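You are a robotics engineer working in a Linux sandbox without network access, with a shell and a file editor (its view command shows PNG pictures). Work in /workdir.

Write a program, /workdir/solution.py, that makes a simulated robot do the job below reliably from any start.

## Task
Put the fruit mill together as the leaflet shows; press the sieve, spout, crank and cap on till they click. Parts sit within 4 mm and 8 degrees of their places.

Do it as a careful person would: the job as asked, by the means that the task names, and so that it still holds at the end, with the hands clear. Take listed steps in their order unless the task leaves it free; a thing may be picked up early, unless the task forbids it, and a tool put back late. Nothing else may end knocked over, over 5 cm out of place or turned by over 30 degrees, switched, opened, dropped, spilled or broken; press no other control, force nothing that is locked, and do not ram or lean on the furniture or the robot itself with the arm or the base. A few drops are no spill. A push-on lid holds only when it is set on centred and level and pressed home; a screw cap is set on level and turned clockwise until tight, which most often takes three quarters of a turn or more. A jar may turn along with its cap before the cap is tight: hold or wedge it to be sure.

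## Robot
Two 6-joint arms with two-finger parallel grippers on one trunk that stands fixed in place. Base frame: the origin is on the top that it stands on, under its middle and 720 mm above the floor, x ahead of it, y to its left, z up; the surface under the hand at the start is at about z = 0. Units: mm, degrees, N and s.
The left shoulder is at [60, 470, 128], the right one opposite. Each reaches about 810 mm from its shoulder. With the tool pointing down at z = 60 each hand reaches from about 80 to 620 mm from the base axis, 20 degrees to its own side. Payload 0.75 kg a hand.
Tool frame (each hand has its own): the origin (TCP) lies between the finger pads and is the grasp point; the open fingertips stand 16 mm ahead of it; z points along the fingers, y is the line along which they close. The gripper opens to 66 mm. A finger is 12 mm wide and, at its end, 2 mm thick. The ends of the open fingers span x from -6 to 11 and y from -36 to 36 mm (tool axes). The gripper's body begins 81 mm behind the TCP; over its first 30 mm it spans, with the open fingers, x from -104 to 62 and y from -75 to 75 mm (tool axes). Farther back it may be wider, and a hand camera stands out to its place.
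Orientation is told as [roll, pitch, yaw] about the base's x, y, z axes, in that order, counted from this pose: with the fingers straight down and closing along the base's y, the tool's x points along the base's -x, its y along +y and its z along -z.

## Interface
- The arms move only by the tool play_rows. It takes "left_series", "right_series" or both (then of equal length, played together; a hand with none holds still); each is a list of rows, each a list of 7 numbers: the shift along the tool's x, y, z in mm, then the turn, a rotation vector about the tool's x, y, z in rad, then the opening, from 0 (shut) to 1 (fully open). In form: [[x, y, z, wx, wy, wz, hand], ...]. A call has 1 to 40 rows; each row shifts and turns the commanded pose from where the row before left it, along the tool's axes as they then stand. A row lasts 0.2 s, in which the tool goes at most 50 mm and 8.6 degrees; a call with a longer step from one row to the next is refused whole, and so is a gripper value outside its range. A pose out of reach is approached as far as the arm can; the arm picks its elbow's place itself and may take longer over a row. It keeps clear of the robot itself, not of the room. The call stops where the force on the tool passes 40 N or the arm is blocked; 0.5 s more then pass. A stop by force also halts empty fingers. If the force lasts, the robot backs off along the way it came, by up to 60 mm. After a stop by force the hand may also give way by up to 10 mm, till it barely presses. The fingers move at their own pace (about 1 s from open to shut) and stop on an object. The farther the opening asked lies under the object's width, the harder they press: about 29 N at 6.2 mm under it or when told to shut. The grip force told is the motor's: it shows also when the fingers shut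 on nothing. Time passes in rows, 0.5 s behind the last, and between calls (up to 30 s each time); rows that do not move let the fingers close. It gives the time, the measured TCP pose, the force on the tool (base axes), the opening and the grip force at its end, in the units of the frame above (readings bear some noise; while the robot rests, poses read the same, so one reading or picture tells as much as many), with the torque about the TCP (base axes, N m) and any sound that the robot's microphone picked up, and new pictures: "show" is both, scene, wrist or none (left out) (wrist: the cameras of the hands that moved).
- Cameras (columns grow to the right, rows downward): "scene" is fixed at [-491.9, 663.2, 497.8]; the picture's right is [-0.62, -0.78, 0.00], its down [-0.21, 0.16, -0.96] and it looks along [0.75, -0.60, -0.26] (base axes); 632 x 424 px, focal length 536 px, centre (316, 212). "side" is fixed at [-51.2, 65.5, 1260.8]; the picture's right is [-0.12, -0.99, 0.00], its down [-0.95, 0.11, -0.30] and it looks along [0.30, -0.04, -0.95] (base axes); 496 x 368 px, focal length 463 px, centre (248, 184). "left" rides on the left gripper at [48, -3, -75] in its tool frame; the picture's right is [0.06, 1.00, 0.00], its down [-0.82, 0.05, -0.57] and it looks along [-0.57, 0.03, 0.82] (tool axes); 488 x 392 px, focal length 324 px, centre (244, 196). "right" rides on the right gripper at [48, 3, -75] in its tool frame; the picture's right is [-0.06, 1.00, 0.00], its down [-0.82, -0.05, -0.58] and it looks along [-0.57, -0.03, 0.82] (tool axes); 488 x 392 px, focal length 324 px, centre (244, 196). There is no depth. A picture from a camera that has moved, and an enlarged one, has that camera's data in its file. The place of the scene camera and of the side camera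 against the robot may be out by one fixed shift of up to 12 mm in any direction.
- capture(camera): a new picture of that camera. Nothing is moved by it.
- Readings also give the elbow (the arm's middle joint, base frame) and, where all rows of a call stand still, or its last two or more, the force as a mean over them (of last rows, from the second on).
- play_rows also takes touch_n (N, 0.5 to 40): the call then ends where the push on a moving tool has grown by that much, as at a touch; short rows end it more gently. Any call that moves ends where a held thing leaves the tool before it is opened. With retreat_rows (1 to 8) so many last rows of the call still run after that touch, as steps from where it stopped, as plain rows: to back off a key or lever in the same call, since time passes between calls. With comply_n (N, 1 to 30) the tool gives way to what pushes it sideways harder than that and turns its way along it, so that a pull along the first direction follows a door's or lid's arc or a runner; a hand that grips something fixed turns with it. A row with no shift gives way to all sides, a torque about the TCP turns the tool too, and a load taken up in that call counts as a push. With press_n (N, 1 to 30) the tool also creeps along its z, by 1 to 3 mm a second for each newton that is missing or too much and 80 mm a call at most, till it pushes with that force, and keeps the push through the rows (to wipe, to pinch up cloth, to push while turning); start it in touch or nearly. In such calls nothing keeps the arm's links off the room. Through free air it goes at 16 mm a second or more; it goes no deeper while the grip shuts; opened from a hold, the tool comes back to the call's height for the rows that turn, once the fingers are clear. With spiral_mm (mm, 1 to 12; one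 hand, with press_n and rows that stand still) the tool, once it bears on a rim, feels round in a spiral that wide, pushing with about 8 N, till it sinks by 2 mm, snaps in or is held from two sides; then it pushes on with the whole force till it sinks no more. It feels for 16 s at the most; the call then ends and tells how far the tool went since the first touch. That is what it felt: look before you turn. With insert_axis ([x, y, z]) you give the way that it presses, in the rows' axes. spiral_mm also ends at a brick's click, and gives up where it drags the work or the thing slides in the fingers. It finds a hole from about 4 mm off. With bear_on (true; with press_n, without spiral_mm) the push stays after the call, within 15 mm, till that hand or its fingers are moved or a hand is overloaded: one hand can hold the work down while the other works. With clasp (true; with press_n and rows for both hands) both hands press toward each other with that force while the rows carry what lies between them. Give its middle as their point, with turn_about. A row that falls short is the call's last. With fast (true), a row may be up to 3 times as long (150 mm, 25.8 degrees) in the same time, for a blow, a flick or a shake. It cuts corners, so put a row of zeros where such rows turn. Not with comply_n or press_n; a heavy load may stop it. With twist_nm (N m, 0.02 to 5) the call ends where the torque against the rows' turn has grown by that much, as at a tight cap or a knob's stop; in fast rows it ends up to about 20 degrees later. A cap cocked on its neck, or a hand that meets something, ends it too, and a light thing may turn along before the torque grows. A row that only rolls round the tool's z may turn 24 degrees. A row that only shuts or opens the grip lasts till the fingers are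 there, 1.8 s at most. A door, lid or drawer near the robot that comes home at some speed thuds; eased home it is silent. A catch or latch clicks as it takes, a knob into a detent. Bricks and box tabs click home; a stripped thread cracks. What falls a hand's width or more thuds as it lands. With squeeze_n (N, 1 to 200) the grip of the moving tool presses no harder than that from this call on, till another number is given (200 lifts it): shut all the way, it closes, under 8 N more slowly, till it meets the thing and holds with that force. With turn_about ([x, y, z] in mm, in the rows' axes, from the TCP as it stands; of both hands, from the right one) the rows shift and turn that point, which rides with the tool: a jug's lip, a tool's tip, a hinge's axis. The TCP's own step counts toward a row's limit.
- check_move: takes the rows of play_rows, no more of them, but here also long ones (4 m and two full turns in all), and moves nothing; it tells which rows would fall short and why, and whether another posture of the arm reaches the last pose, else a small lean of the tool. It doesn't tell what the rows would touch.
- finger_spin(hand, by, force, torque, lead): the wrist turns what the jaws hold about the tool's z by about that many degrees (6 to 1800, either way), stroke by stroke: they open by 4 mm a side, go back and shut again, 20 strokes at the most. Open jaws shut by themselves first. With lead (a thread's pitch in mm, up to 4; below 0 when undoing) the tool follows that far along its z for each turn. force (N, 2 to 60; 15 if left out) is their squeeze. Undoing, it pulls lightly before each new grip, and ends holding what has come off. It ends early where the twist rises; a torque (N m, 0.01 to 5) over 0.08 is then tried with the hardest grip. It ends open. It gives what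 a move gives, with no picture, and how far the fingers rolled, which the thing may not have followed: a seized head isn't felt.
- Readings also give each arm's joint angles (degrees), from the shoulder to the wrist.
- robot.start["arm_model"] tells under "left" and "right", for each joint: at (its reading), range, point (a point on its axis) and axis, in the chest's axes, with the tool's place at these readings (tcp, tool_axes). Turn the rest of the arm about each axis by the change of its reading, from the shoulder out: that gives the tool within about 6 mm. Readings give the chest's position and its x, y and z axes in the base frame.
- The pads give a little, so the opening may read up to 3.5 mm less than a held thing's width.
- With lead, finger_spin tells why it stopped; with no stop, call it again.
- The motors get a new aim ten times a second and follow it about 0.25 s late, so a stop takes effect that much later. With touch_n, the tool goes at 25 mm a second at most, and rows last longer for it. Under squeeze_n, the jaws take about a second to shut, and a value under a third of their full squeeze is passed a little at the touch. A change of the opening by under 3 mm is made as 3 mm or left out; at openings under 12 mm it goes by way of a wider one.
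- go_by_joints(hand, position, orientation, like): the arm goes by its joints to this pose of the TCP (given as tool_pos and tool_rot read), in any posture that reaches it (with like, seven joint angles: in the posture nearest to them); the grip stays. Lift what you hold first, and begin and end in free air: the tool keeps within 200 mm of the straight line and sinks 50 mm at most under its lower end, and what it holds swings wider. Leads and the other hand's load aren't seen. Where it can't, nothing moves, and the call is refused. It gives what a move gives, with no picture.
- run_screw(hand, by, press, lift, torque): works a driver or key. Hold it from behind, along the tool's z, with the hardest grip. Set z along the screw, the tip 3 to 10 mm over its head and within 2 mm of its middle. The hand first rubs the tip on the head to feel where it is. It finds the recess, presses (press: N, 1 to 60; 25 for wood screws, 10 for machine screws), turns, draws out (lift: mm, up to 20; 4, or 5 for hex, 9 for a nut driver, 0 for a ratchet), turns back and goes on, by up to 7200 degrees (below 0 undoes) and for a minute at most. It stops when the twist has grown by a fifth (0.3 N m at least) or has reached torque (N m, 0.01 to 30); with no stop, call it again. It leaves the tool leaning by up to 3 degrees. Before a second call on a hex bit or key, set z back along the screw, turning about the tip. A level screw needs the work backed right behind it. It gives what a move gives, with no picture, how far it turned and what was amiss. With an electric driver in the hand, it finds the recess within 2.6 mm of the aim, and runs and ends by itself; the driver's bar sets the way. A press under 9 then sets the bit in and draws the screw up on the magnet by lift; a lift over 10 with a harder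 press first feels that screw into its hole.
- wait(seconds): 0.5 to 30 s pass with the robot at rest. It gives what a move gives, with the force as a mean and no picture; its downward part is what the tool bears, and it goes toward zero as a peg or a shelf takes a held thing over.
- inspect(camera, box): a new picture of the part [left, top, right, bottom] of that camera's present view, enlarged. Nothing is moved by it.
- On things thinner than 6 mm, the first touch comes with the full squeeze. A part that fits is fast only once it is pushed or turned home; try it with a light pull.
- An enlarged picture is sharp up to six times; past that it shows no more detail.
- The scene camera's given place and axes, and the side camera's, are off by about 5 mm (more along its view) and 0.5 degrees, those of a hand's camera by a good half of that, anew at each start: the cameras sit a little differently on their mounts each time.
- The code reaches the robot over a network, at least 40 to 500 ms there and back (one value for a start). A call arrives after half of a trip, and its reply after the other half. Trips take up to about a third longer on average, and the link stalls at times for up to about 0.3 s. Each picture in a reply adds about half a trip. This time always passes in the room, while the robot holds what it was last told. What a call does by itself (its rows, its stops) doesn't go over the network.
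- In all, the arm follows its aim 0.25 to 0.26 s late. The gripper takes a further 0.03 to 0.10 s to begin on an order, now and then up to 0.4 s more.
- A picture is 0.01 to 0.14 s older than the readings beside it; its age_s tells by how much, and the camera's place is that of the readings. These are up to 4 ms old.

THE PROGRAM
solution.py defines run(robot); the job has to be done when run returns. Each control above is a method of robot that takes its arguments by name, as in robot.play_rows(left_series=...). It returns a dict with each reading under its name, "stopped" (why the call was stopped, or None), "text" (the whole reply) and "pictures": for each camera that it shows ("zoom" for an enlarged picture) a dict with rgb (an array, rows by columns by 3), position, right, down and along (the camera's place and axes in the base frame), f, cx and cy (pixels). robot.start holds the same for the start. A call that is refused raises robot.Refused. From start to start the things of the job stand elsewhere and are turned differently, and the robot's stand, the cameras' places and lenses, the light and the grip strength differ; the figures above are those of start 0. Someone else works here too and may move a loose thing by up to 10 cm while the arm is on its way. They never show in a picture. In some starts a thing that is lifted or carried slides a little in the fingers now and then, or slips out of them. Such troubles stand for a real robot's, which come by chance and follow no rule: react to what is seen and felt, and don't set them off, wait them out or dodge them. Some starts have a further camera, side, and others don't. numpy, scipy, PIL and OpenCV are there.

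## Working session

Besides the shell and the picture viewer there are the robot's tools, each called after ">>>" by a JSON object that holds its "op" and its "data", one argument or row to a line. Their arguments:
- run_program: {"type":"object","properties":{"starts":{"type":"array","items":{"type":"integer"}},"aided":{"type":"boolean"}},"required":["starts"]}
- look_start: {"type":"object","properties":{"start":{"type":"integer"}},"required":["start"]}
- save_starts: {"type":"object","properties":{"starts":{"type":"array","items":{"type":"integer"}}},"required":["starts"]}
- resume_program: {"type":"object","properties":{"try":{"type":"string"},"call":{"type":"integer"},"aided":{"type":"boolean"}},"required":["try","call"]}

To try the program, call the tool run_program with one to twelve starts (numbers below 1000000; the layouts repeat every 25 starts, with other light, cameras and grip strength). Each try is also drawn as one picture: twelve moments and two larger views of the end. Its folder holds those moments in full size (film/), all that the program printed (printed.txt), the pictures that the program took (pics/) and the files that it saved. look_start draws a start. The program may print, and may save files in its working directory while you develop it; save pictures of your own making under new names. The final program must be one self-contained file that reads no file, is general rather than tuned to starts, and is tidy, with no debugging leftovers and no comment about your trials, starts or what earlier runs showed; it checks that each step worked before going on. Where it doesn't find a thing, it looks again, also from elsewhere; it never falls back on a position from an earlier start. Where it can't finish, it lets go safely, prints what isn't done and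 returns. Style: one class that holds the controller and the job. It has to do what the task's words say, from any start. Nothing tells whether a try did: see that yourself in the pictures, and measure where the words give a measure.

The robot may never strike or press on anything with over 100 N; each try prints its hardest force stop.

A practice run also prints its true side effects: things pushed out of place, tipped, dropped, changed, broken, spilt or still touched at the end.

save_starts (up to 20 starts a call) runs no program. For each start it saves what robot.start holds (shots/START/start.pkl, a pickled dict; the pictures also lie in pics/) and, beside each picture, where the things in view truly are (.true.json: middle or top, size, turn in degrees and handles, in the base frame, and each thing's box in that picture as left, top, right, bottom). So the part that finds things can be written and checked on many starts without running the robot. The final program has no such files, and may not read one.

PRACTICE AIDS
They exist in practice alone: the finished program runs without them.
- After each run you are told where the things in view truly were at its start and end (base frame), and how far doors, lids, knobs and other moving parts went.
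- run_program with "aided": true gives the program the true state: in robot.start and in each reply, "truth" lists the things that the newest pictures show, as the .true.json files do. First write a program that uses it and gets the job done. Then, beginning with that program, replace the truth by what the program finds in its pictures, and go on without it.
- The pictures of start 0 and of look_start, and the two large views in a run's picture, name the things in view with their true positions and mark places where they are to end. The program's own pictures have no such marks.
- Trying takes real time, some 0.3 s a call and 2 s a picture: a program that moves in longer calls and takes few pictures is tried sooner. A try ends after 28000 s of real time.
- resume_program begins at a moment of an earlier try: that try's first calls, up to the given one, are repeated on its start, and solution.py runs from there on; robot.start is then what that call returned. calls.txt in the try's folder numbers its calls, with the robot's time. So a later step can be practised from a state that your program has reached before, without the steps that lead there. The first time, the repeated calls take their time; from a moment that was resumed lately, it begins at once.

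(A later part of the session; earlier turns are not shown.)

```bash
cd /workdir && cat src/f_job.py
```

```text
Trouble = RuntimeError

# Lookouts: bearing and distance from the shoulder, height, the fingers' tilt and the camera's turn.
HOME = (0, 240, 330, 0, 0)
LOOKOUTS = dict(
    right=[HOME, (0, 360, 330, 0, 0), (5, 330, 320, 0, 120), (50, 380, 320, 0, 130), (65, 390, 330, 0, 0),
           (35, 360, 330, 0, 0), (40, 380, 320, 0, -130), (72, 330, 320, 0, 110), (72, 240, 330, 0, 0),
           (66, 170, 270, -8, 45), (45, 170, 270, -18, 0), (55, 240, 330, 0, 0), (25, 240, 330, 0, 0),
           (0, 170, 270, -18, 0)],
    left=[HOME, (-45, 400, 330, 5, 0), (-65, 470, 330, 10, 0), (-72, 400, 330, 20, 0)])


class Assembler:
    """Puts the fruit mill together."""

    def __init__(self, robot):
        self.robot = robot
        self.arms = {side: make_arm(side, robot.start) for side in SIDES}
        self.mill, self.rack = make_mill(), make_rack()
        self.parts = make_parts()
        self.things = {t.name: t for t in [self.mill, make_leaflet(), self.rack, make_holder()] + self.parts}
        for part, facts in zip(self.parts, make_methods().values()):
            end = part.corners[:, 2].max() if facts['sense'] > 0 else part.corners[:, 2].min()
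            vars(part).update(facts, balls=balls_of(part), lead=end * EZ,
                              guards={by: [swollen(solid, by) for solid in part.shell] for by in MARGINS})
        self.fixtures = make_fixtures(self.arms, self.rack)
        self.sightings, self.tones, self.sounds, self.margin, self.table = [], {}, [], MARGINS[0], None
        self.random = np.random.default_rng(0)

    def bodies(self, *left_out):
        """The known things as obstacles; those that stand loose are given a wide berth."""
        return [(t.guards[self.margin] if self.loose(t) else t.shell, t.T) for t in self.things.values()
                if t.T is not None and t.name not in left_out] + self.fixtures

    def loose(self, thing):
        return (thing.place is not None and thing.T is not None
                and not (thing.done or self.racked(thing) or self.threaded(thing)))

    def screens(self, *left_out):
        """The known things as what may hide another."""
        return [(t.shell, t.T) for t in self.things.values() if t.T is not None and t.name not in left_out]

    # ------------------------------------------------------------ moving
    def note(self, reply):
        for arm in self.arms.values():
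            arm.q = joints_for(arm.shoulder, read_pose(reply, arm.side))
            arm.gap, arm.force = reply[arm.side + '_finger_gap'], np.array(reply[arm.side + '_ft_force'], float)
        self.reply = reply
        self.sounds += re.findall('snap|pop', ' '.join(re.findall('heard:.*', reply['text'])))
        return reply

    def play(self, arm, commands, **options):
        """Sends joint commands as rows; tells whether they all ran."""
        poses = chain(arm.shoulder, np.array(commands))[0]
        for first in range(0, len(poses), 40):
            rows = []
            for T in poses[first:first + 40]:
                step = inverse(arm.aim) @ T
                count = int(max(norm(step[:3, 3]) / 45, norm(rotvec(step[:3, :3])) / 0.14)) + 1
                for target in [between(arm.aim, T, (k + 1) / count) for k in range(count)]:
                    step = inverse(arm.aim) @ target
                    rows.append([float(x) for x in np.r_[step[:3, 3], rotvec(step[:3, :3]), arm.opening]])
                    arm.aim = target
            for k in range(0, len(rows), 40):
                series = {arm.side + '_series': rows[k:k + 40]}
                reply = self.note(self.robot.play_rows(**series, show='none', **options))
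                if reply['stopped'] or 'out of reach' in reply['text']:
                    arm.aim, arm.adrift = read_pose(reply, arm.side), True
                    return False
        return True

    def command(self, arm, commands, firm=True, **options):
        """Firm: a stop on the way is a trouble."""
        arm.sure = self.play(arm, commands, **options)
        if firm and not arm.sure:
            raise Trouble(f'the {arm.side} arm was stopped: {self.reply["stopped"] or "out of reach"}')

    def follow(self, arm, path, shake=False, firm=True, **options):
        """Leads the readings along the postures, commanding each joint ahead by its friction."""
        path = np.array(path)
        steps = np.diff(np.vstack([arm.q, path]), axis=0)
        ways = np.clip(steps / np.radians(0.02), -1, 1)
        for k in np.flatnonzero(~steps.any(1)):
            ways[k] = ways[k - 1]
        commands = list(path + arm.lag + ways * SLACK)
        self.command(arm, commands + [commands[-1] + shake * SHAKE, commands[-1]], firm, **options)

    def press(self, arm, T, way, forces):
        """Pushes toward a pose with each of the forces in turn, till something is heard; then lets up.

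        Each joint is wound up by its share. The dip before each step makes the motors take up so small a change."""
        for force in forces:
            goal = readings_for(arm, shifted(T, way * ((tool_pose(arm)[:3, 3] - T[:3, 3]) @ way)))
            wind = jacobian(arm.shoulder, goal, self.focus(arm))[:3].T @ way / STIFFNESS
            rates = readings_for(arm, shifted(T, way)) - readings_for(arm, T)
            slack = np.clip(rates / np.radians(0.05), -1, 1) * SLACK
            self.command(arm, [goal + arm.lag + slack + f * wind for f in (force - 6, force, force)], False)
            if self.sounds or not arm.sure:
                break
        if arm.sure:
            self.command(arm, [arm.q + arm.lag + force * wind / 2, arm.q + arm.lag], False)

    def focus(self, arm):
        """The point of the tool or its load that matters most."""
        T = chain(arm.shoulder, arm.q)[0]
        return apply(T, FINGERTIP) if arm.load is None else apply(T @ arm.grip, arm.load.lead)

    def offset(self, arm, goal):
        return jacobian(arm.shoulder, arm.q, self.focus(arm))[:3] @ (goal - arm.q)

    def arrive(self, arm, path, gain=1.0):
        """Follows a path through free air and learns from its end how far the joints sag."""
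        self.follow(arm, path, True)
        arm.lag = (arm.lag + gain * (path[-1] - arm.q)).clip(-0.045, 0.045)

    def restate(self, arm):
        """Rows add up from the last command, which a stop or a limit may have changed; this names it outright."""
        arm.lag = arm.lag.clip(-0.012, 0.012) * (0, 1, 1, 0, 0, 0)
        T = chain(arm.shoulder, arm.q + arm.lag)[0]
        orientation = Rotation.from_matrix(T[:3, :3] @ DOWN).as_euler('xyz', degrees=True)
        try:
            self.note(self.robot.go_by_joints(hand=arm.side, position=T[:3, 3].tolist(),
                                              orientation=orientation.tolist(),
                                              like=list(self.reply[arm.side + '_joint angles'])))
        except self.robot.Refused:
            return
        arm.aim, arm.adrift = T, False

    def travel(self, arm, goal):
        """Goes to a posture round whatever is in the way."""
        for other in self.arms.values():
            if other is not arm and abs(other.q - self.lookout(other, HOME)).max() > 0.2:
                self.travel_alone(other, self.lookout(other, HOME))
        self.travel_alone(arm, goal)

    def travel_alone(self, arm, goal):
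        if arm.adrift or abs(arm.lag[0]) > 0.018 or abs(arm.lag).max() > 0.035:
            self.restate(arm)
        path = find_route(arm, goal, self.bodies(), self.random)
        if path is None:
            raise Trouble(f'no free way for the {arm.side} arm')
        before = path[-2] if len(path) > 1 else arm.q
        self.arrive(arm, list(path[:-1]) + [before + share * (goal - before) for share in (0.6, 0.9, 1)])

    def straight(self, arm, T, pace):
        """Postures on the straight way to a pose."""
        start = tool_pose(arm)
        count = int(max(norm(T[:3, 3] - start[:3, 3]) / pace, norm(rotvec(T[:3, :3] @ start[:3, :3].T)) / 0.05)) + 1
        path = readings_for(arm, np.array([between(start, T, (k + 1) / count) for k in range(count)]))
        if ease(arm, path).min() < -1:
            raise Trouble(f'a pose is beyond the {arm.side} arm')
        return list(path)

    def line(self, arm, T, pace=6.0):
        self.follow(arm, self.straight(arm, T, pace))

    def approach(self, arm, T, way, tolerance, tries=5):
        """Comes up to a pose, always from the same side so that friction acts alike; gives how far off it ends."""
        goal, start = readings_for(arm, T), shifted(T, -7 * way)
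        lead = goal - readings_for(arm, start)
        lead[1:3] = np.copysign(np.maximum(abs(lead[1:3]), 0.008), lead[1:3])
        for k in range(tries):
            path = self.straight(arm, start, 4)[:-1] + [goal - share * lead for share in (1, 1, 1, 0.7, 0.4, 0.15, 0)]
            self.arrive(arm, path, 0.5 if k else 0.9)
            if norm(self.offset(arm, goal)) < tolerance:
                break
        return norm(self.offset(arm, goal))

    def set_grip(self, arm, gap, **options):
        arm.opening = float(np.clip(gap / WIDEST, 0, 1))
        self.play(arm, [joints_for(arm.shoulder, arm.aim)] * 6, **options)

    # ------------------------------------------------------------ looking
    def lookout(self, arm, place):
        bearing, distance, height, tilt, turn = place
        p = arm.shoulder * (1, 1, 0) + about(EZ, bearing) @ vec(distance, 0, height)
        lowest, highest = RANGES[arm.side]
        return joints_for(arm.shoulder, pose(p, heading(bearing + turn, tilt))).clip(lowest + 0.05, highest - 0.05)

    def look(self, arm):
        view = make_view(self.robot.capture(camera=arm.side)['pictures'][arm.side])
        view.side, view.gap, view.tone = arm.side, arm.gap, self.tones.get(arm.side)
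        arm.q = view.q = joints_for(arm.shoulder, view.T @ inverse(arm.mount))
        place_view(arm, view)
        return view

    def look_round(self, arm, attempt):
        """Views from all the arm's lookouts; on later attempts the camera is turned other ways."""
        views = []
        for *place, turn in LOOKOUTS[arm.side]:
            self.travel(arm, self.lookout(arm, (*place, np.clip(turn + (0, 50, -50)[attempt % 3], -140, 140))))
            views.append(self.look(arm))
        return views

    def sight_mill(self, view, reach):
        """Refines the arm's errors and the mill's pose by one more view of it."""
        arm = self.arms[view.side]
        place_view(arm, view)
        found = match([view], self.mill, self.mill.T, stiffness(30, 5), self.screens('mill'), reach,
                      (-6, -3, 0, 3, 6), (0.96, 1, 1.04))
        if found.score > 0.22 and found.points > 200:
            self.sightings.append(sighting(arm, view, found))
            self.mill.T = calibrate(self.arms, self.sightings, self.mill.T)

    def find_mill(self, views):
        arm, turns = self.arms[views[0].side], [about(EZ, yaw) for yaw in range(0, 360, 10)]
        fits = [(match([view], self.mill, T, stiffness(40, 8), (), 36, (-8, -4, 0, 4, 8), (0.95, 1, 1.05)), view)
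                for T in candidates(views, self.mill, turns, floor_grid((130, 560), (-560, 100), 12), 8, (), False)
                for view in best_views(views, self.mill, T, 2)]
        found, view = max(fits, key=lambda fit: fit[0].score * min(fit[0].points, 400))
        if found.score > 0.22:
            self.sightings.append(sighting(arm, view, found))
            level = pose(found.T[:3, 3] * (1, 1, 0), swing(found.T[:3, 2], EZ) @ found.T[:3, :3])
            self.mill.T = calibrate(self.arms, self.sightings, level)

    def calibrate_arm(self, arm, views):
        find_fingers(arm, views[:5])
        for view in views:
            place_view(arm, view)
        self.tones[arm.side] = table_tone(views, floor_grid((50, 500), (-600, 400), 15))
        for view in views:
            view.tone = self.tones[arm.side]
        if self.mill.T is None:
            self.find_mill(views)
        if self.mill.T is None:
            raise Trouble('the mill was not found')
        for reach in (40, 12):
            for view in best_views(views, self.mill, self.mill.T, 8):
                self.sightings = [s for s in self.sightings if s.q is not view.q or len(self.sightings) == 1]
                self.sight_mill(view, reach)
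        for view in views:
            place_view(arm, view)

    def search(self, views, thing, ways, places, count, priors=(stiffness((15, 15, 4), (2, 2, 10)),)):
        """The best fit of a thing that rests in one of the ways (lists of turns) at one of the places, or None."""
        others, best = self.screens(thing.name), None
        for turns in ways:
            for T in candidates(views, thing, turns, places, count, others):
                near = best_views(views, thing, T, 3, others)
                for prior in priors:
                    found = match(near, thing, T, prior, others, 14, (0,) if thing.round else (-5, 0, 5))
                    T = found.T
                found.colour = colour_score(near, thing, found.T[:3, :3], found.T[None, :3, 3])[0]
                if found.score > 0.15 and (best is None or evidence(found) > evidence(best)):
                    best = found
                if best and best.score > 0.45 and best.colour > 0.35 and best.points > 100:
                    return best
        return best if best and best.colour > 0.2 else None

    def grounded(self, places, *left_out):
        """The places at the height of the board or the vessel's floor that lies there."""
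        places = np.array(places)
        for thing in self.things.values():
            if thing.T is not None and thing.name not in left_out:
                if thing.name in ('mill', 'rack', 'holder'):
                    places[footing(thing, places) > 0, 2] = BOARD
                elif thing.name in ('bowl', 'cup') and thing.T[2, 2] > 0.95:
                    within = np.linalg.norm((places - thing.T[:3, 3])[:, :2], axis=1) < 0.55 * thing.radius
                    places[within, 2] = thing.T[2, 3] + 4
        return places

    def find(self, views, thing, places):
        """The best fit of a thing that rests at one of the places, or None."""
        if thing.place is not None:
            return self.search(views, thing, resting_turns(thing), self.grounded(places, thing.name), 3)
        for board in (self.mill, self.rack):
            if board.T is not None and board is not thing:
                places = places[footing(board, places) < -40]
        return self.search(views, thing, [[about(EZ, yaw) for yaw in range(0, 360, 8)]], places, 3)

    def find_askew(self, views, part, places):
        """The best fit of a part that leans or hangs on something, in any attitude and at any height, or None."""
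        heights, spins = np.linspace(-0.99, 0.99, 70), range(0, 360, 45) if part.keyed else [0]
        axes = [about(EZ, 137.5 * k) @ vec(np.sqrt(1 - z * z), 0, z) for k, z in enumerate(heights)]
        turns = [swing(EZ, axis) @ about(EZ, spin) for axis in axes for spin in spins]
        over_mill = around(places, self.mill.T[:3, 3], 90)
        places = np.vstack([(places if z < 120 else over_mill) + z * EZ for z in range(2, 190, 8)])
        return self.search(views, part, [turns], places, 6, [stiffness(12, 15)] * 2)

    def survey(self, attempt):
        """Learns the arms' errors and where everything stands."""
        right, left = self.arms['right'], self.arms['left']
        for arm in (left, right):
            self.arrive(arm, joint_path(arm, arm.q, self.lookout(arm, HOME)))
            arm.error[:] = 0
        views = self.look_round(right, attempt)
        self.sightings.clear()
        for thing in self.things.values():
            thing.T = None
        self.calibrate_arm(right, views)
        table = floor_grid((-40, 720), (-640, 260), 8)
        for name in ('leaflet', 'rack', 'holder', 'bowl', 'cup', 'hopper', 'pusher'):
            found = self.find(views, self.things[name], table[table[:, 1] < (260 if name == 'rack' else 0)])
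            self.things[name].T = found and found.T
        if self.rack.T is None:
            raise Trouble('the rack was not found')
        for part in self.parts:
            if part.cradle is not None:
                part.T = self.rack.T @ part.cradle
        self.sight_rack(best_views(views, self.rack, self.rack.T, 4), 8, apply(self.rack.T, self.rack.middle))
        self.fixtures = make_fixtures(self.arms, self.rack)
        standing = [apply(t.T, t.corners if t.place is None else [t.middle])
                    for t in self.things.values() if t.T is not None]
        standing += [arm.shoulder + band(50, [0]) for arm in (left, right)]
        self.table = ConvexHull(np.vstack(standing)[:, :2]).equations
        self.calibrate_arm(left, self.look_round(left, attempt))
```

```bash
cd /workdir && sed -n 1,320p src/g_job.py
```

```text
    def look_at(self, point, distance, count):
        """Views of a point from different sides, by whichever arm gets there more easily."""
        arms = [arm for arm in self.arms.values() if arm.load is None]
        options = [(vantages(arm, point, distance, self.bodies())[:count], arm) for arm in arms]
        postures, arm = max(options, key=lambda option: len(option[0]))
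        self.open_hand(arm)
        views = []
        for q in postures:
            self.travel(arm, q)
            views.append(view := self.look(arm))
            for mark in (self.mill, self.rack):
                found = match([view], mark, mark.T, stiffness(5, 1), self.screens(mark.name), 12)
                if found.score > 0.25 and found.points > 100:
                    view.T = mark.T @ inverse(found.T) @ view.T
                    break
        return views

    def open_hand(self, arm):
        if arm.opening < 1:
            self.set_grip(arm, WIDEST)

    def find_again(self, part):
        """Looks for a part that has gone: first round where it last was, then everywhere."""
        table, views, last = floor_grid((-40, 760), (-720, 300), 6), [], part.last
        part.last = None
        if last is not None:
            views = self.look_at(last * (1, 1, 0.5), 330, 3)
            if self.locate(views, part, around(table, last, 170)):
                return
        for arm in self.arms.values():
            self.open_hand(arm)
            views += self.look_round(arm, part.searches)
            if self.locate(views, part, table):
                return
        part.searches += 1
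        raise Trouble(f'the {part.name} is nowhere to be seen')

    def expected(self, views, part):
        """The fits of a part where it may well be: in its cradle, or on the way to its seat."""
        berth, others = self.berth(part), self.screens(part.name)
        poses = [shifted(T, -d * berth.way) for T in rolled(berth.T, range(-75, 76, 25) if part.keyed else [0])
                 for d in (np.arange(0, part.run, 7) if part.cradle is not None else [0])] * (part is self.due())
        for T in poses + ([] if part.cradle is None else [self.rack.T @ part.cradle]):
            near = best_views(views, part, T, 3, others)
            if near and np.mean([tinted(view, part, T, others) for view in near]) > 0.2:
                found = match(near, part, T, stiffness(4, 5), others, 6)
                found.colour = np.mean([tinted(view, part, found.T, others) for view in near])
                yield found

    def locate(self, views, part, places):
        """Finds a part in the views; what is doubtful is looked at from nearer by."""
        if part.cradle is not None:
            yaws = [about(EZ, yaw) @ self.rack.T[:3, :3] for yaw in range(-32, 33, 8)]
            nearby = around(floor_grid((0, 700), (-400, 400), 8), self.rack.T[:3, 3], 130)
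            rack = self.search(views, self.rack, [yaws], nearby, 2)
            if rack and rack.score > 0.25 and rack.points > 300 and norm(rack.T[:3, 3] - self.rack.T[:3, 3]) > 10:
                self.move_rack(rack.T)

        def best_of(fits):
            return max((f for f in fits if f and f.score > 0.14), default=None, key=evidence)

        for enough in (0.33, 0.24):
            found = best_of([*self.expected(views, part), self.find(views, part, places)])
            if found is None or found.score < 0.33:
                askew = self.find_askew(views, part, places)
                if askew and askew.score > (found.score if found else 0.14) + 0.04:
                    found = best_of([found, askew])
            if found is None:
                return False
            if found.score > enough and found.colour > 0.2:
                part.T = found.T
                return True
            if enough > 0.3:
                middle = apply(found.T, part.middle)
                views, places = self.look_at(middle, 240, 3), around(places, middle, 60)
        return False

    # ------------------------------------------------------------ planning
    def berth(self, part):
        """A part's place on the mill, the way in which it goes on and the offset at which that way begins."""
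        T = self.mill.T @ part.place
        way = part.sense * T[:3, 2]
        return Bag(T=T, way=way, final=True, entry=part.aside * self.mill.T[:3, 0] - part.run * way,
                   landmark=apply(self.mill.T, vec(10, 0, 70)))

    def obstacles(self, part, left_out=()):
        """What the hand must keep clear of, and what the part itself must keep clear of on its seat."""
        return (self.bodies(part.name, *left_out),
                self.bodies(part.name, 'mill', *left_out, *(p.name for p in self.parts if p.done)))

    def plan(self, part, grasps, left_out=(), lift=LIFT):
        """The best arm, grasp and tool poses to take the part and bring it to its place, or None."""
        berth, (bodies, loose) = self.berth(part), self.obstacles(part, left_out)
        best = Bag(cost=np.inf)
        for grasp in sorted(grasps, key=lambda g: g.cost):
            for arm in self.arms.values():
                cost = grasp.cost + (arm.side == 'left')
                if cost < best.cost:
                    taking, G = best_pick(arm, part, part.T, grasp, bodies, lift)
                    if cost + taking < best.cost:
                        putting, S = best_put(arm, part, grasp, berth, bodies, loose, None if lift else G)
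                        if cost + taking + putting < best.cost:
                            best = Bag(cost=cost + taking + putting, part=part, arm=arm, grasp=grasp,
                                       pick=inverse(part.T) @ G, put=S, berth=berth)
        return best if np.isfinite(best.cost) else None

    def stations(self, part, arms):
        """Poses in which the part could be set down, the roomiest and handiest for these arms first."""
        spots = floor_grid((110, 600), (-600, 140), 20)
        spots = spots[(spots[:, :2] @ self.table[:, :2].T + self.table[:, 2]).max(1) < -20]
        inside = footing(self.rack, spots)
        spots[inside > 0, 2] = BOARD

        def room_among(bodies):
            free = [gaps(np.c_[spots + z * EZ, np.zeros(len(spots))], bodies, 150, False) for z in (3, 35)]
            return np.min(free, 0) - part.radius

        cradles = (self.rack.shell[1:], self.rack.T)
        room = np.minimum(room_among(self.bodies(part.name, 'rack') + [cradles]), abs(inside) - part.radius)
        handiest = vec(330, np.mean([dict(right=-200, left=40)[arm.side] for arm in arms]), 0)
        worth = np.minimum(room, 35) - np.linalg.norm(spots - handiest, axis=1) / 12
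        if part is not self.due():
            busy = [((-150, 290), (-95, 95), self.mill.T), ((-190, 190), (-600, 600), self.rack.T)]
            busy += [((-110, 110), (-110, 110), pose(p.T[:3, 3]))
                     for p in self.parts[:2] + [self.due() or part] if p is not part and self.loose(p)]
            worth += sum(np.minimum(room_among([([block(x, y, (-200, 200))], T)]), 0) for x, y, T in busy) / 2
        for spot in spots[peaks(np.where(room > 0, worth, -np.inf), spots, 40, 30)]:
            for turns in resting_turns(part):
                for R in turns[::2]:
                    yield pose(spot - EZ * (part.corners @ R[2]).min() - vec(1, 1, 0) * (R @ part.middle), R)

    def stopover(self, part, holder=None, limit=np.inf, left_out=(), helps=lambda T: True):
        """A plan to set the part down where it can be taken well and where that helps, or None."""
        berth, (bodies, loose) = self.berth(part), self.obstacles(part, left_out)

        def best_few(grasps, rate):
            rated = [(rate(arm, grasp)[0] + grasp.cost, arm, grasp) for arm in self.arms.values() for grasp in grasps]
            rated = sorted((option for option in rated if option[0] < limit), key=lambda option: option[0])
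            return [option for k, option in enumerate(rated)
                    if not any(o[1] is option[1] and angle(o[2].T[:3, 2], option[2].T[:3, 2]) < 15
                               and o[2].T[:3, 1] @ option[2].T[:3, 1] > 0 for o in rated[:k])][:8]

        def cheapest(options, T):
            rated = [(cost + taking, S, arm, grasp) for cost, arm, grasp in options
                     for taking, S in [best_pick(arm, part, T, grasp, bodies)]]
            return min(rated, key=lambda option: option[0])

        first = [(0, holder, holder.grasp)] if holder else best_few(
            part.grasps + part.rescues, lambda arm, grasp: best_pick(arm, part, part.T, grasp, bodies))
        second = best_few(part.grasps, lambda arm, grasp: best_put(arm, part, grasp, berth, bodies, loose))
        if not first or not second:
            return None
        best, useless = None, []
        for k, T in zip(range(300), self.stations(part, (first[0][1], second[0][1]))):
            spot = apply(T, part.middle)
            if best and limit < 6 + first[0][0] / 3 + second[0][0] + k / (30 if part is self.due() else 3):
                break
            if any(norm((spot - other)[:2]) < 5 for other in useless):
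                continue
            setting, S, arm, grasp = cheapest(first, T)
            cost = 3 + setting / 3
            if cost + second[0][0] < limit and (cost := cost + cheapest(second, T)[0]) < limit:
                if not helps(T):
                    useless.append(spot)
                    continue
                pick = None if holder else inverse(part.T) @ best_pick(arm, part, part.T, grasp, bodies)[1]
                limit, best = cost, Bag(cost=cost, part=part, arm=arm, grasp=grasp, pick=pick, put=S, berth=parking(T))
        return best

    def next_move(self, part):
        """The plan for the part, with as wide a margin round loose things as there is room for."""
        for self.margin in MARGINS:
            if plan := self.best_move(part):
                plan.part.relaid += not plan.berth.final
                return plan
        self.lose(part, part.T, 'cannot be taken where it lies')

    def best_move(self, part):
        """The plan that puts the part on; failing that, one that lays it down better or clears its way."""
        plan = self.plan(part, part.grasps)
        if plan and plan.cost > 16 and not part.relaid:
            plan = self.stopover(part, limit=plan.cost - 2) or plan
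        berth = self.berth(part)
        ends = [apply(T, part.middle) for T in (part.T, berth.T, shifted(berth.T, berth.entry))]
        near = {p.name: min(norm(apply(p.T, p.middle) - end) for end in ends) - p.radius
                for p in self.parts if p is not part and self.loose(p) and p.relaid < 3}
        names = sorted((name for name in near if near[name] < 170), key=near.get)
        plan = plan or self.stopover(part)
        for group in [*itertools.permutations(names, 1), *itertools.permutations(names[:3], 2)]:
            other = self.things[group[0]]
            if not plan and self.feasible(part, group, other, other.T):
                plan = self.stopover(other, helps=lambda T: self.feasible(part, group[1:], other, T))
        return plan

    def feasible(self, part, left_out, other, T):
        """Whether the part could be handled if some things were gone and another one stood at T."""
        truly, other.T = other.T, T
        plan = self.plan(part, part.grasps, left_out) or self.stopover(part, left_out=left_out)
        other.T = truly
        return plan is not None

    def revise(self, arm):
        """The plan for the held part, made anew if that has slid in the fingers."""
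        plan, part = arm.plan, arm.load
        slide = nudge_between(arm.grasp.T, inverse(arm.grip), apply(arm.grasp.T, arm.grasp.contact))
        if part.round or part.name == 'auger':
            slide = nudge_between(plan.put, self.tool_for(plan), apply(plan.put, FINGERTIP))
        if norm(slide[:3]) > 4 or norm(slide[3:]) > 0.12:
            arm.grasp = Bag(**{**vars(arm.grasp), 'T': inverse(arm.grip)})
            cost, S = best_put(arm, part, arm.grasp, self.berth(part), *self.obstacles(part))
            if plan.berth.final and np.isfinite(cost):
                arm.plan = Bag(**{**vars(plan), 'grasp': arm.grasp, 'put': S})
            else:
                arm.plan = self.stopover(part, arm) or plan
        return arm.plan

    # ------------------------------------------------------------ taking a part
    def racked(self, part):
        if part.cradle is None or part.T is None:
            return False
        step = nudge_between(self.rack.T @ part.cradle, part.T, part.T[:3, 3])
        return norm(step[:3]) < 8 and angle(part.T[:3, 2], self.rack.T[:3, 0]) < 6

    def move_rack(self, T):
        for part in self.parts:
            if self.racked(part):
                part.T = T @ inverse(self.rack.T) @ part.T
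        self.rack.T = T

    def sight_rack(self, views, reach, pivot):
        """Corrects the place of the rack together with the parts in it."""
        racked = [part for part in self.parts if self.racked(part)]
        solids = self.rack.solids + [placed(s, inverse(self.rack.T) @ part.T) for part in racked for s in part.solids]
        found = match(views, Bag(solids=solids), self.rack.T, stiffness((12, 12, 3), (0.4, 0.4, 1.5)),
                      self.screens('rack', *(part.name for part in racked)), reach, pivot=pivot)
        if found.score > 0.18:
            self.move_rack(found.T)
        return found.score > 0.18

    def lose(self, part, T, why):
        part.T, part.last, part.done = None, apply(T, part.middle), False
        raise Trouble(f'the {part.name} {why}')

    def shows(self, view, part, found):
        return found.score > 0.15 and tinted(view, part, found.T, self.screens(part.name)) > part.vivid

    def observe(self, view, part, reach):
        """Corrects the place of a resting part by one view."""
        tries = [(part.T, stiffness((8, 8, 1.5), (1, 1, 1 if abs(part.T[2, 2]) > 0.95 else 6)), reach)]
        if part.T[2, 3] > 90:
            tries = [(part.T, stiffness((2, 2, 0.2 if part.T[2, 2] > 0.95 else 6), (3, 3, 10), part.T[:3, :3]), reach)]
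        if self.racked(part) and self.sight_rack([view], reach, part.T[:3, 3]):
            tries.insert(0, (part.T, stiffness((1, 1, 3), (1.5, 1.5, 5), part.T[:3, :3]), min(reach, 8)))
        for T, prior, reach in tries:
            found = match([view], part, T, prior, self.screens(part.name), reach)
            if self.shows(view, part, found):
                part.T = found.T
                return
        self.lose(part, part.T, 'is not where it was seen')

    def reach_for(self, plan, shift=np.zeros(3)):
        """Brings the open fingers round the part, or so far beside it."""
        arm, part = plan.arm, plan.part
        self.set_grip(arm, opened(plan.grasp, 9 + norm(shift)))
        self.travel(arm, readings_for(arm, backed(shifted(part.T @ plan.pick, shift), HOVER)))
        arm.refuge = tool_pose(arm)
        for reach, distance, tolerance in ((42 if part.T[2, 3] < 90 else 20, 24, 1.5), (8, 0, 0.8)):
            self.observe(self.look(arm), part, reach)
            G = backed(shifted(part.T @ plan.pick, shift), distance)
            if self.approach(arm, G, G[:3, 2], tolerance, 8) > 2.5 * tolerance:
                if self.approach(arm, G, G[:3, 2], 2.5 * tolerance, 4) > 2.5 * tolerance + 1:
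                    arm.adrift = True
                    raise Trouble(f'the {arm.side} hand does not get to the {part.name}')

    def take(self, plan):
        arm, part, grasp, rack = plan.arm, plan.part, plan.grasp, self.rack.T
        self.reach_for(plan)
        start = tool_pose(arm)
        self.set_grip(arm, 0, squeeze_n=12 if grasp.soft else 200)
        arm.load, arm.grip, arm.grasp, arm.plan = part, inverse(plan.pick), grasp, plan
        arm.grip[[0, 2], 3] = (inverse(start) @ part.T)[[0, 2], 3]
        part.T = None
        if norm(self.rack.T[:3, 3] - rack[:3, 3]) < 15:
            self.move_rack(rack)
        if not self.check_load(arm, self.look(arm), 12) and abs(arm.gap - grasp.width + 1) > 2.5:
            self.leave(arm, 'was not taken properly')

    def leave(self, arm, why):
        """Opens the fingers on a part that rests on something."""
        part, arm.load = arm.load, None
        self.set_grip(arm, opened(arm.grasp, 6), squeeze_n=200)
        self.lose(part, tool_pose(arm) @ arm.grip, why)

    def check_load(self, arm, view, reach=0):
        """Makes sure that something is in the fingers; tells whether the view shows how the part lies there."""
        tool, part, grasp = tool_pose(arm, view.q), arm.load, arm.grasp
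        reach = 36 if grasp.soft else reach
        felt = arm.gap > max(0.6, 0.3 * grasp.width)
        if felt and grasp.soft and arm.gap < grasp.width - 5:
            return True
        if felt or grasp.width < 5:
            pivot, prior = apply(tool, grasp.contact), stiffness((3, 0.6, 3), (2, 8, 2), tool[:3, :3])
            fits = []
            for turn in (0, 0, 12, -12, 25, -25, 40, -40, 60, -60)[:1 if grasp.soft else None]:
                T = nudge(np.r_[0, 0, 0, np.radians(turn) * tool[:3, 1]], pivot) @ tool @ arm.grip
                found = match([view], part, T, prior, self.screens(), 24 if fits else reach, pivot=pivot)
                fits.append((self.shows(view, part, found) * (found.score - 0.09 * bool(fits)), found.T))
                if fits[0][0] > 0.22:
                    break
            score, T = max(fits, key=lambda fit: fit[0])
            if score > 0.15:
                arm.grip = inverse(tool) @ T
                return True
        if not felt:
            arm.load = None
            self.lose(part, tool @ arm.grip, 'is not in the fingers')
        return False

    def fetch(self, part):
```

```bash
cd /workdir && sed -n 320,630p src/g_job.py
```

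```text
    def fetch(self, part):
        plan = self.next_move(part)
        self.take(plan)
        arm, low = plan.arm, tool_pose(plan.arm)
        refuge, arm.refuge = arm.refuge, None
        self.line(arm, shifted(low, LIFT * EZ))
        if not self.check_load(arm, self.look(arm), 12) and not plan.grasp.soft:
            self.line(arm, low)
            arm.refuge = refuge
            self.leave(arm, 'does not lie well in the fingers')

    # ------------------------------------------------------------ putting a part on
    def sight_seat(self, arm, part, view, reach):
        """The shift from where the part's seat is thought to be to where this view has it."""
        held = [] if arm.load is None else [(part.shell, tool_pose(arm, view.q) @ arm.grip)]
        mouth = apply(self.mill.T @ part.place, part.lead - part.sense * part.gates[0] * EZ)
        found = match([view], self.mill, self.mill.T, stiffness(2.5, 0.4), self.screens('mill') + held, reach,
                      pivot=mouth)
        shift = found.pivot - mouth if found.score > 0.15 else np.zeros(3)
        base = self.things[part.base]
        if base is not self.mill and held:
            T = shifted(base.T, shift)
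            found = match([view], base, T, stiffness(0.7, 0.7), self.screens(base.name) + held, pivot=mouth + shift)
            if found.score > 0.15:
                step = apply(found.T @ inverse(self.mill.T @ base.place), mouth) - mouth - shift
                shift = shift + step - found.T[:3, 2] * (step @ found.T[:3, 2])
        return shift

    def tool_for(self, plan, shift=0):
        """The tool's pose, near to the planned one, that lays the held part on its seat.

        A slant of the part in the fingers is made good as far as the arm can; the seat sets the rest straight."""
        arm, seat, R = plan.arm, plan.put @ inverse(plan.grasp.T), (plan.put @ plan.arm.grip)[:3, :3]
        turn = rotvec(seat[:3, :3] @ R.T if plan.part.keyed else swing(R[:, 2], seat[:3, 2]))
        T = pose(plan.berth.T[:3, 3] + shift + plan.part.bias * plan.berth.final, rotation(turn) @ R)
        left = np.array([0, 0.2, 0.4, 0.6])
        lead = apply(T, plan.part.lead)
        S = np.array([nudge(np.r_[0, 0, 0, -share * turn], lead) @ T @ inverse(arm.grip) for share in left])
        return S[np.argmin(strain(arm, readings_for(arm, S)) + left * np.degrees(norm(turn)))]

    def aim(self, plan, reach):
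        """Looks at the held part and its seat; gives the tool's pose for the seated part."""
        view = self.look(plan.arm)
        self.check_load(plan.arm, view, reach)
        return self.tool_for(plan, self.sight_seat(plan.arm, plan.part, view, reach))

    def astray(self, plan, S):
        """The shift that would bring the held part's leading end to its seat."""
        lead = apply(plan.arm.grip, plan.part.lead)
        return apply(S, lead) - apply(tool_pose(plan.arm), lead)

    def to_go(self, plan, S):
        return self.astray(plan, S) @ plan.berth.way

    def engage(self, plan, S, gate):
        """Tries the held part on, a little differently each time, till it passes the gate."""
        arm, way = plan.arm, plan.berth.way
        across, depth = unit(np.cross(way, EX + 0.3 * EZ)), min(6.5, gate - 1)
        for k in range(24):
            aside = about(way, 137.5 * k) @ across * 0.5 * np.sqrt(k)
            self.approach(arm, shifted(S, aside - (gate + 3.5) * way), way, 0.8, 4)
            self.follow(arm, self.straight(arm, shifted(S, aside - (gate - depth) * way), 2), firm=False)
            S = self.aim(plan, 6)
            if self.to_go(plan, S) < max(gate - depth + 3, 6):
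                return shifted(S, way * self.to_go(plan, S) - self.astray(plan, S))
        raise Trouble(f'the {plan.part.name} does not go on')

    def insert(self, plan, S):
        """Brings the held part through the narrow places that are still ahead and slides it home."""
        arm, way, part = plan.arm, plan.berth.way, plan.part
        if part.standing:
            self.engage(plan, S, part.gates[0])
            return
        for gate in part.gates:
            if self.to_go(plan, S) > gate - 3:
                S = self.engage(plan, S, gate)
        self.sounds.clear()
        past = (0 if part.clicked else -2.5) if part.clicks else part.beyond - plan.grasp.short
        path = self.straight(arm, shifted(S, way * past), 2)
        self.follow(arm, path[-5::-3][::-1] + path[-4:], firm=False, touch_n=min(20 + 1.2 * drag(arm, S, way), 38))
        if part.clicks and not part.clicked:
            self.click(plan, S)

    def click(self, plan, S):
        """Presses till the part clicks. The auger passes a push from behind on to the sieve, so that is kept small."""
        part = plan.part
        most = 12.5 if plan.grasp.short else (16 if part.sense > 0 else 24) + 4 * min(part.presses, 2)
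        part.presses += not plan.grasp.short
        if plan.arm.sure and not self.sounds:
            self.press(plan.arm, S, plan.berth.way, np.arange(0, most, 0.8 if part.sense > 0 else 2))
        part.clicked = 'snap' in self.sounds
        for name in ('sieve', 'crank')[:self.sounds.count('pop')]:
            self.things[name].clicked = self.things[name].done = False

    def let_go(self, arm):
        """Opens the fingers, draws back and looks at how the part has come to rest."""
        part, T, final = arm.load, tool_pose(arm), arm.plan.berth.final
        part.T, arm.load, arm.refuge = T @ arm.grip, None, backed(T, HOVER)
        self.set_grip(arm, opened(arm.grasp, 3.5), squeeze_n=200)
        self.withdraw(arm)
        self.set_grip(arm, WIDEST)
        if not final:
            self.observe(self.look(arm), part, 24 if arm.grasp.soft else 10)
            return
        self.examine(arm, part, 24 if arm.grasp.soft else 10)
        if part.standing:
            self.measure([part], apply(part.T, part.middle), 250, 2)
            miss = (apply(arm.plan.berth.T, part.middle) - apply(part.T, part.middle)) * (1, 1, 0)
            part.bias = (part.bias + miss / 2).clip(-4, 4)

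    def examine(self, arm, part, reach):
        """Takes the place of a part on the mill from where the hand is."""
        view = self.look(arm)
        shift = self.sight_seat(arm, part, view, 8)
        if part.keyed:
            part.T = pose(part.T[:3, 3], self.berth(part).T[:3, :3])
        self.observe(view, part, reach)
        part.T = shifted(part.T, -shift)

    def measure(self, parts, point, distance, count):
        """Takes the places of parts on the mill from several views of a point."""
        views = self.look_at(point, distance, count)
        for part in parts:
            found = match(views, part, part.T, stiffness(3, 5), self.screens(part.name), 8)
            if found.points > 80 and found.score > 0.27:
                part.T = found.T

    def withdraw(self, arm):
        refuge, arm.refuge = arm.refuge, None
        if refuge is not None:
            self.line(arm, refuge)

    def put(self, plan):
        """Carries the held part to its berth and leaves it there."""
        arm, berth, gates = plan.arm, plan.berth, plan.part.gates
        self.travel(arm, readings_for(arm, shifted(self.tool_for(plan), berth.entry)))
        if berth.final:
            S = self.aim(plan, 12)
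            arm.refuge = tool_pose(arm)
            self.approach(arm, shifted(S, -berth.way * (gates[0] + 9)), berth.way, 1.5)
            self.insert(plan, self.aim(plan, 4))
        else:
            self.check_load(arm, self.look(arm), 12)
            self.approach(arm, shifted(self.tool_for(plan), 8 * EZ), -EZ, 1.0)
            self.follow(arm, self.straight(arm, shifted(self.tool_for(plan), -2 * EZ), 2), firm=False)
        self.let_go(arm)

    def push_home(self, part):
        """Takes hold of a part that is already on its way in, and brings it home."""
        part.pushes += 1
        plan = self.plan(part, part.holds, lift=0)
        if plan is None:
            raise Trouble(f'there is no way to push the {part.name} home')
        self.take(plan)
        S = self.aim(plan, 0)
        centred = shifted(S, -plan.berth.way * self.to_go(plan, S))
        if norm(self.astray(plan, centred)) > 4:
            self.line(plan.arm, centred, 2)
        self.insert(plan, S)
        self.let_go(plan.arm)

    def trim(self, crank):
        """Looks along the shaft and swings the crank plumb, by closing the fingers loosely on its knob.

        The crank has some play on the shaft and falls back a little, so it is swung too far, and farther each time."""
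        plan, beyond = self.plan(crank, crank.nudges, lift=0), 0
        if plan is None:
            raise Trouble('there is no way to get at the crank')
        arm, aside = plan.arm, plan.berth.T[:3, 1]
        for nudges in range(6):
            self.set_grip(arm, WIDEST)
            self.travel(arm, readings_for(arm, backed(plan.put, HOVER)))
            self.examine(arm, crank, 24)
            off = -aside @ crank.T[:3, :3] @ KNOB
            if abs(off) < 4 or nudges == 5:
                break
            beyond = np.clip(beyond * (beyond * off > 0) + off / 2, -9, 9)
            self.reach_for(plan, (off + beyond) * aside)
            for room in (0.3, 12):
                self.set_grip(arm, opened(plan.grasp, room))
            self.withdraw(arm)

    # ------------------------------------------------------------ the job
    def misfit(self, part):
        """How far a part is short of its place, how far beside it and by what angle it is turned from it."""
        berth = self.berth(part)
        step = apply(berth.T, part.middle * EZ) - apply(part.T, part.middle * EZ)
        short = step @ berth.way
        turn = max(angle(part.T[:3, k], berth.T[:3, k]) for k in ((0, 2) if part.keyed else (2,)))
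        return short, norm(step - short * berth.way), turn

    def threaded(self, part):
        """Whether the part is so near its seat that it is pushed there rather than fetched."""
        short, beside, _ = self.misfit(part)
        return -6 < short < part.run and beside < part.play and angle(part.T[:3, 2], self.berth(part).T[:3, 2]) < 25

    def sits(self, part):
        """Whether the part is in its place; a little more is allowed once it has been pushed twice."""
        (short, beside, turn), lenient = self.misfit(part), part.pushes > 1
        if part.clicks:
            return part.clicked and self.threaded(part) and turn < (6.5 if part.keyed else 8)
        return -4 < short < part.leeway[lenient] and beside < (3.8 if lenient else 3) and turn < 7

    def recover(self):
        """After a mishap: learns what the hands still hold and brings them into the clear."""
        for arm in self.arms.values():
            arm.shunned.append(arm.q)
            if arm.load is not None:
                self.set_grip(arm, 0)
                try:
                    self.check_load(arm, self.look(arm), 20)
                except Trouble as trouble:
                    print(trouble)
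            if arm.load is None and arm.opening == 0:
                self.set_grip(arm, opened(arm.grasp, 6), squeeze_n=200)
            self.withdraw(arm)

    def due(self):
        return next((part for part in self.parts if not part.done), None)

    def advance(self, part):
        """Does the next step that brings the part toward its place, from whatever state things are in."""
        holder = next((arm for arm in self.arms.values() if arm.load is not None), None)
        missing = [p for p in self.parts if p.T is None and (p is part or p.last is not None)]
        if holder is not None:
            self.put(self.revise(holder))
        elif missing:
            self.find_again(missing[0])
        elif self.sits(part):
            part.T, part.done = self.berth(part).T, True
            for arm in self.arms.values():
                arm.shunned.clear()
        elif self.threaded(part) and part.keyed and part.clicked:
            self.trim(part)
        elif self.threaded(part):
            self.push_home(part)
        else:
            self.fetch(part)

    def review(self):
        """Looks the finished mill over; a part that is out of place counts as not done. Tells whether all is well."""
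        self.measure(self.parts, apply(self.mill.T, vec(60, 0, 90)), 300, 4)
        self.trim(self.things['crank'])
        for part in self.parts:
            part.pushes = max(part.pushes, 2)
            part.done = self.sits(part)
        return self.due() is None

    def assemble(self):
        """Advances part by part till a review finds all well, or a part has given too much trouble."""
        reviews, troubled = 0, False
        while True:
            part = self.due()
            try:
                if troubled:
                    troubled = False
                    self.recover()
                if part is None:
                    reviews += 1
                    if reviews > 3 or self.review():
                        return
                elif part.setbacks < SETBACKS and part.steps < 40:
                    part.steps += 1
                    self.advance(part)
                else:
                    return
            except Exception as trouble:
                print(trouble)
                troubled = True
                if part is not None:
                    part.setbacks += 1

    def set_down(self, arm):
        """Lays the held part on the first free spot that the arm reaches."""
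        part, bodies = arm.load, self.bodies()
        for T in self.stations(part, [arm]):
            cost, S = best_pick(arm, part, T, arm.grasp, bodies)
            if np.isfinite(cost):
                arm.plan = Bag(part=part, arm=arm, grasp=arm.grasp, put=S, berth=parking(T))
                return self.put(arm.plan)
        raise Trouble(f'there is no place to set the {part.name} down')

    def finish(self):
        """Sets down what is still held, takes the hands away and tells what is not done."""
        for arm in self.arms.values():
            try:
                self.withdraw(arm)
                if arm.load is not None:
                    self.set_down(arm)
                self.travel(arm, self.lookout(arm, HOME))
            except Exception as trouble:
                print(trouble)
        undone = [part.name for part in self.parts if not part.done]
        print('Not done: ' + ', '.join(undone) if undone else 'The mill is put together.')

    def run(self):
        for attempt in range(3):
            try:
                self.survey(attempt)
            except Exception as trouble:
                print(trouble)
            else:
                self.assemble()
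                break
        self.finish()
```

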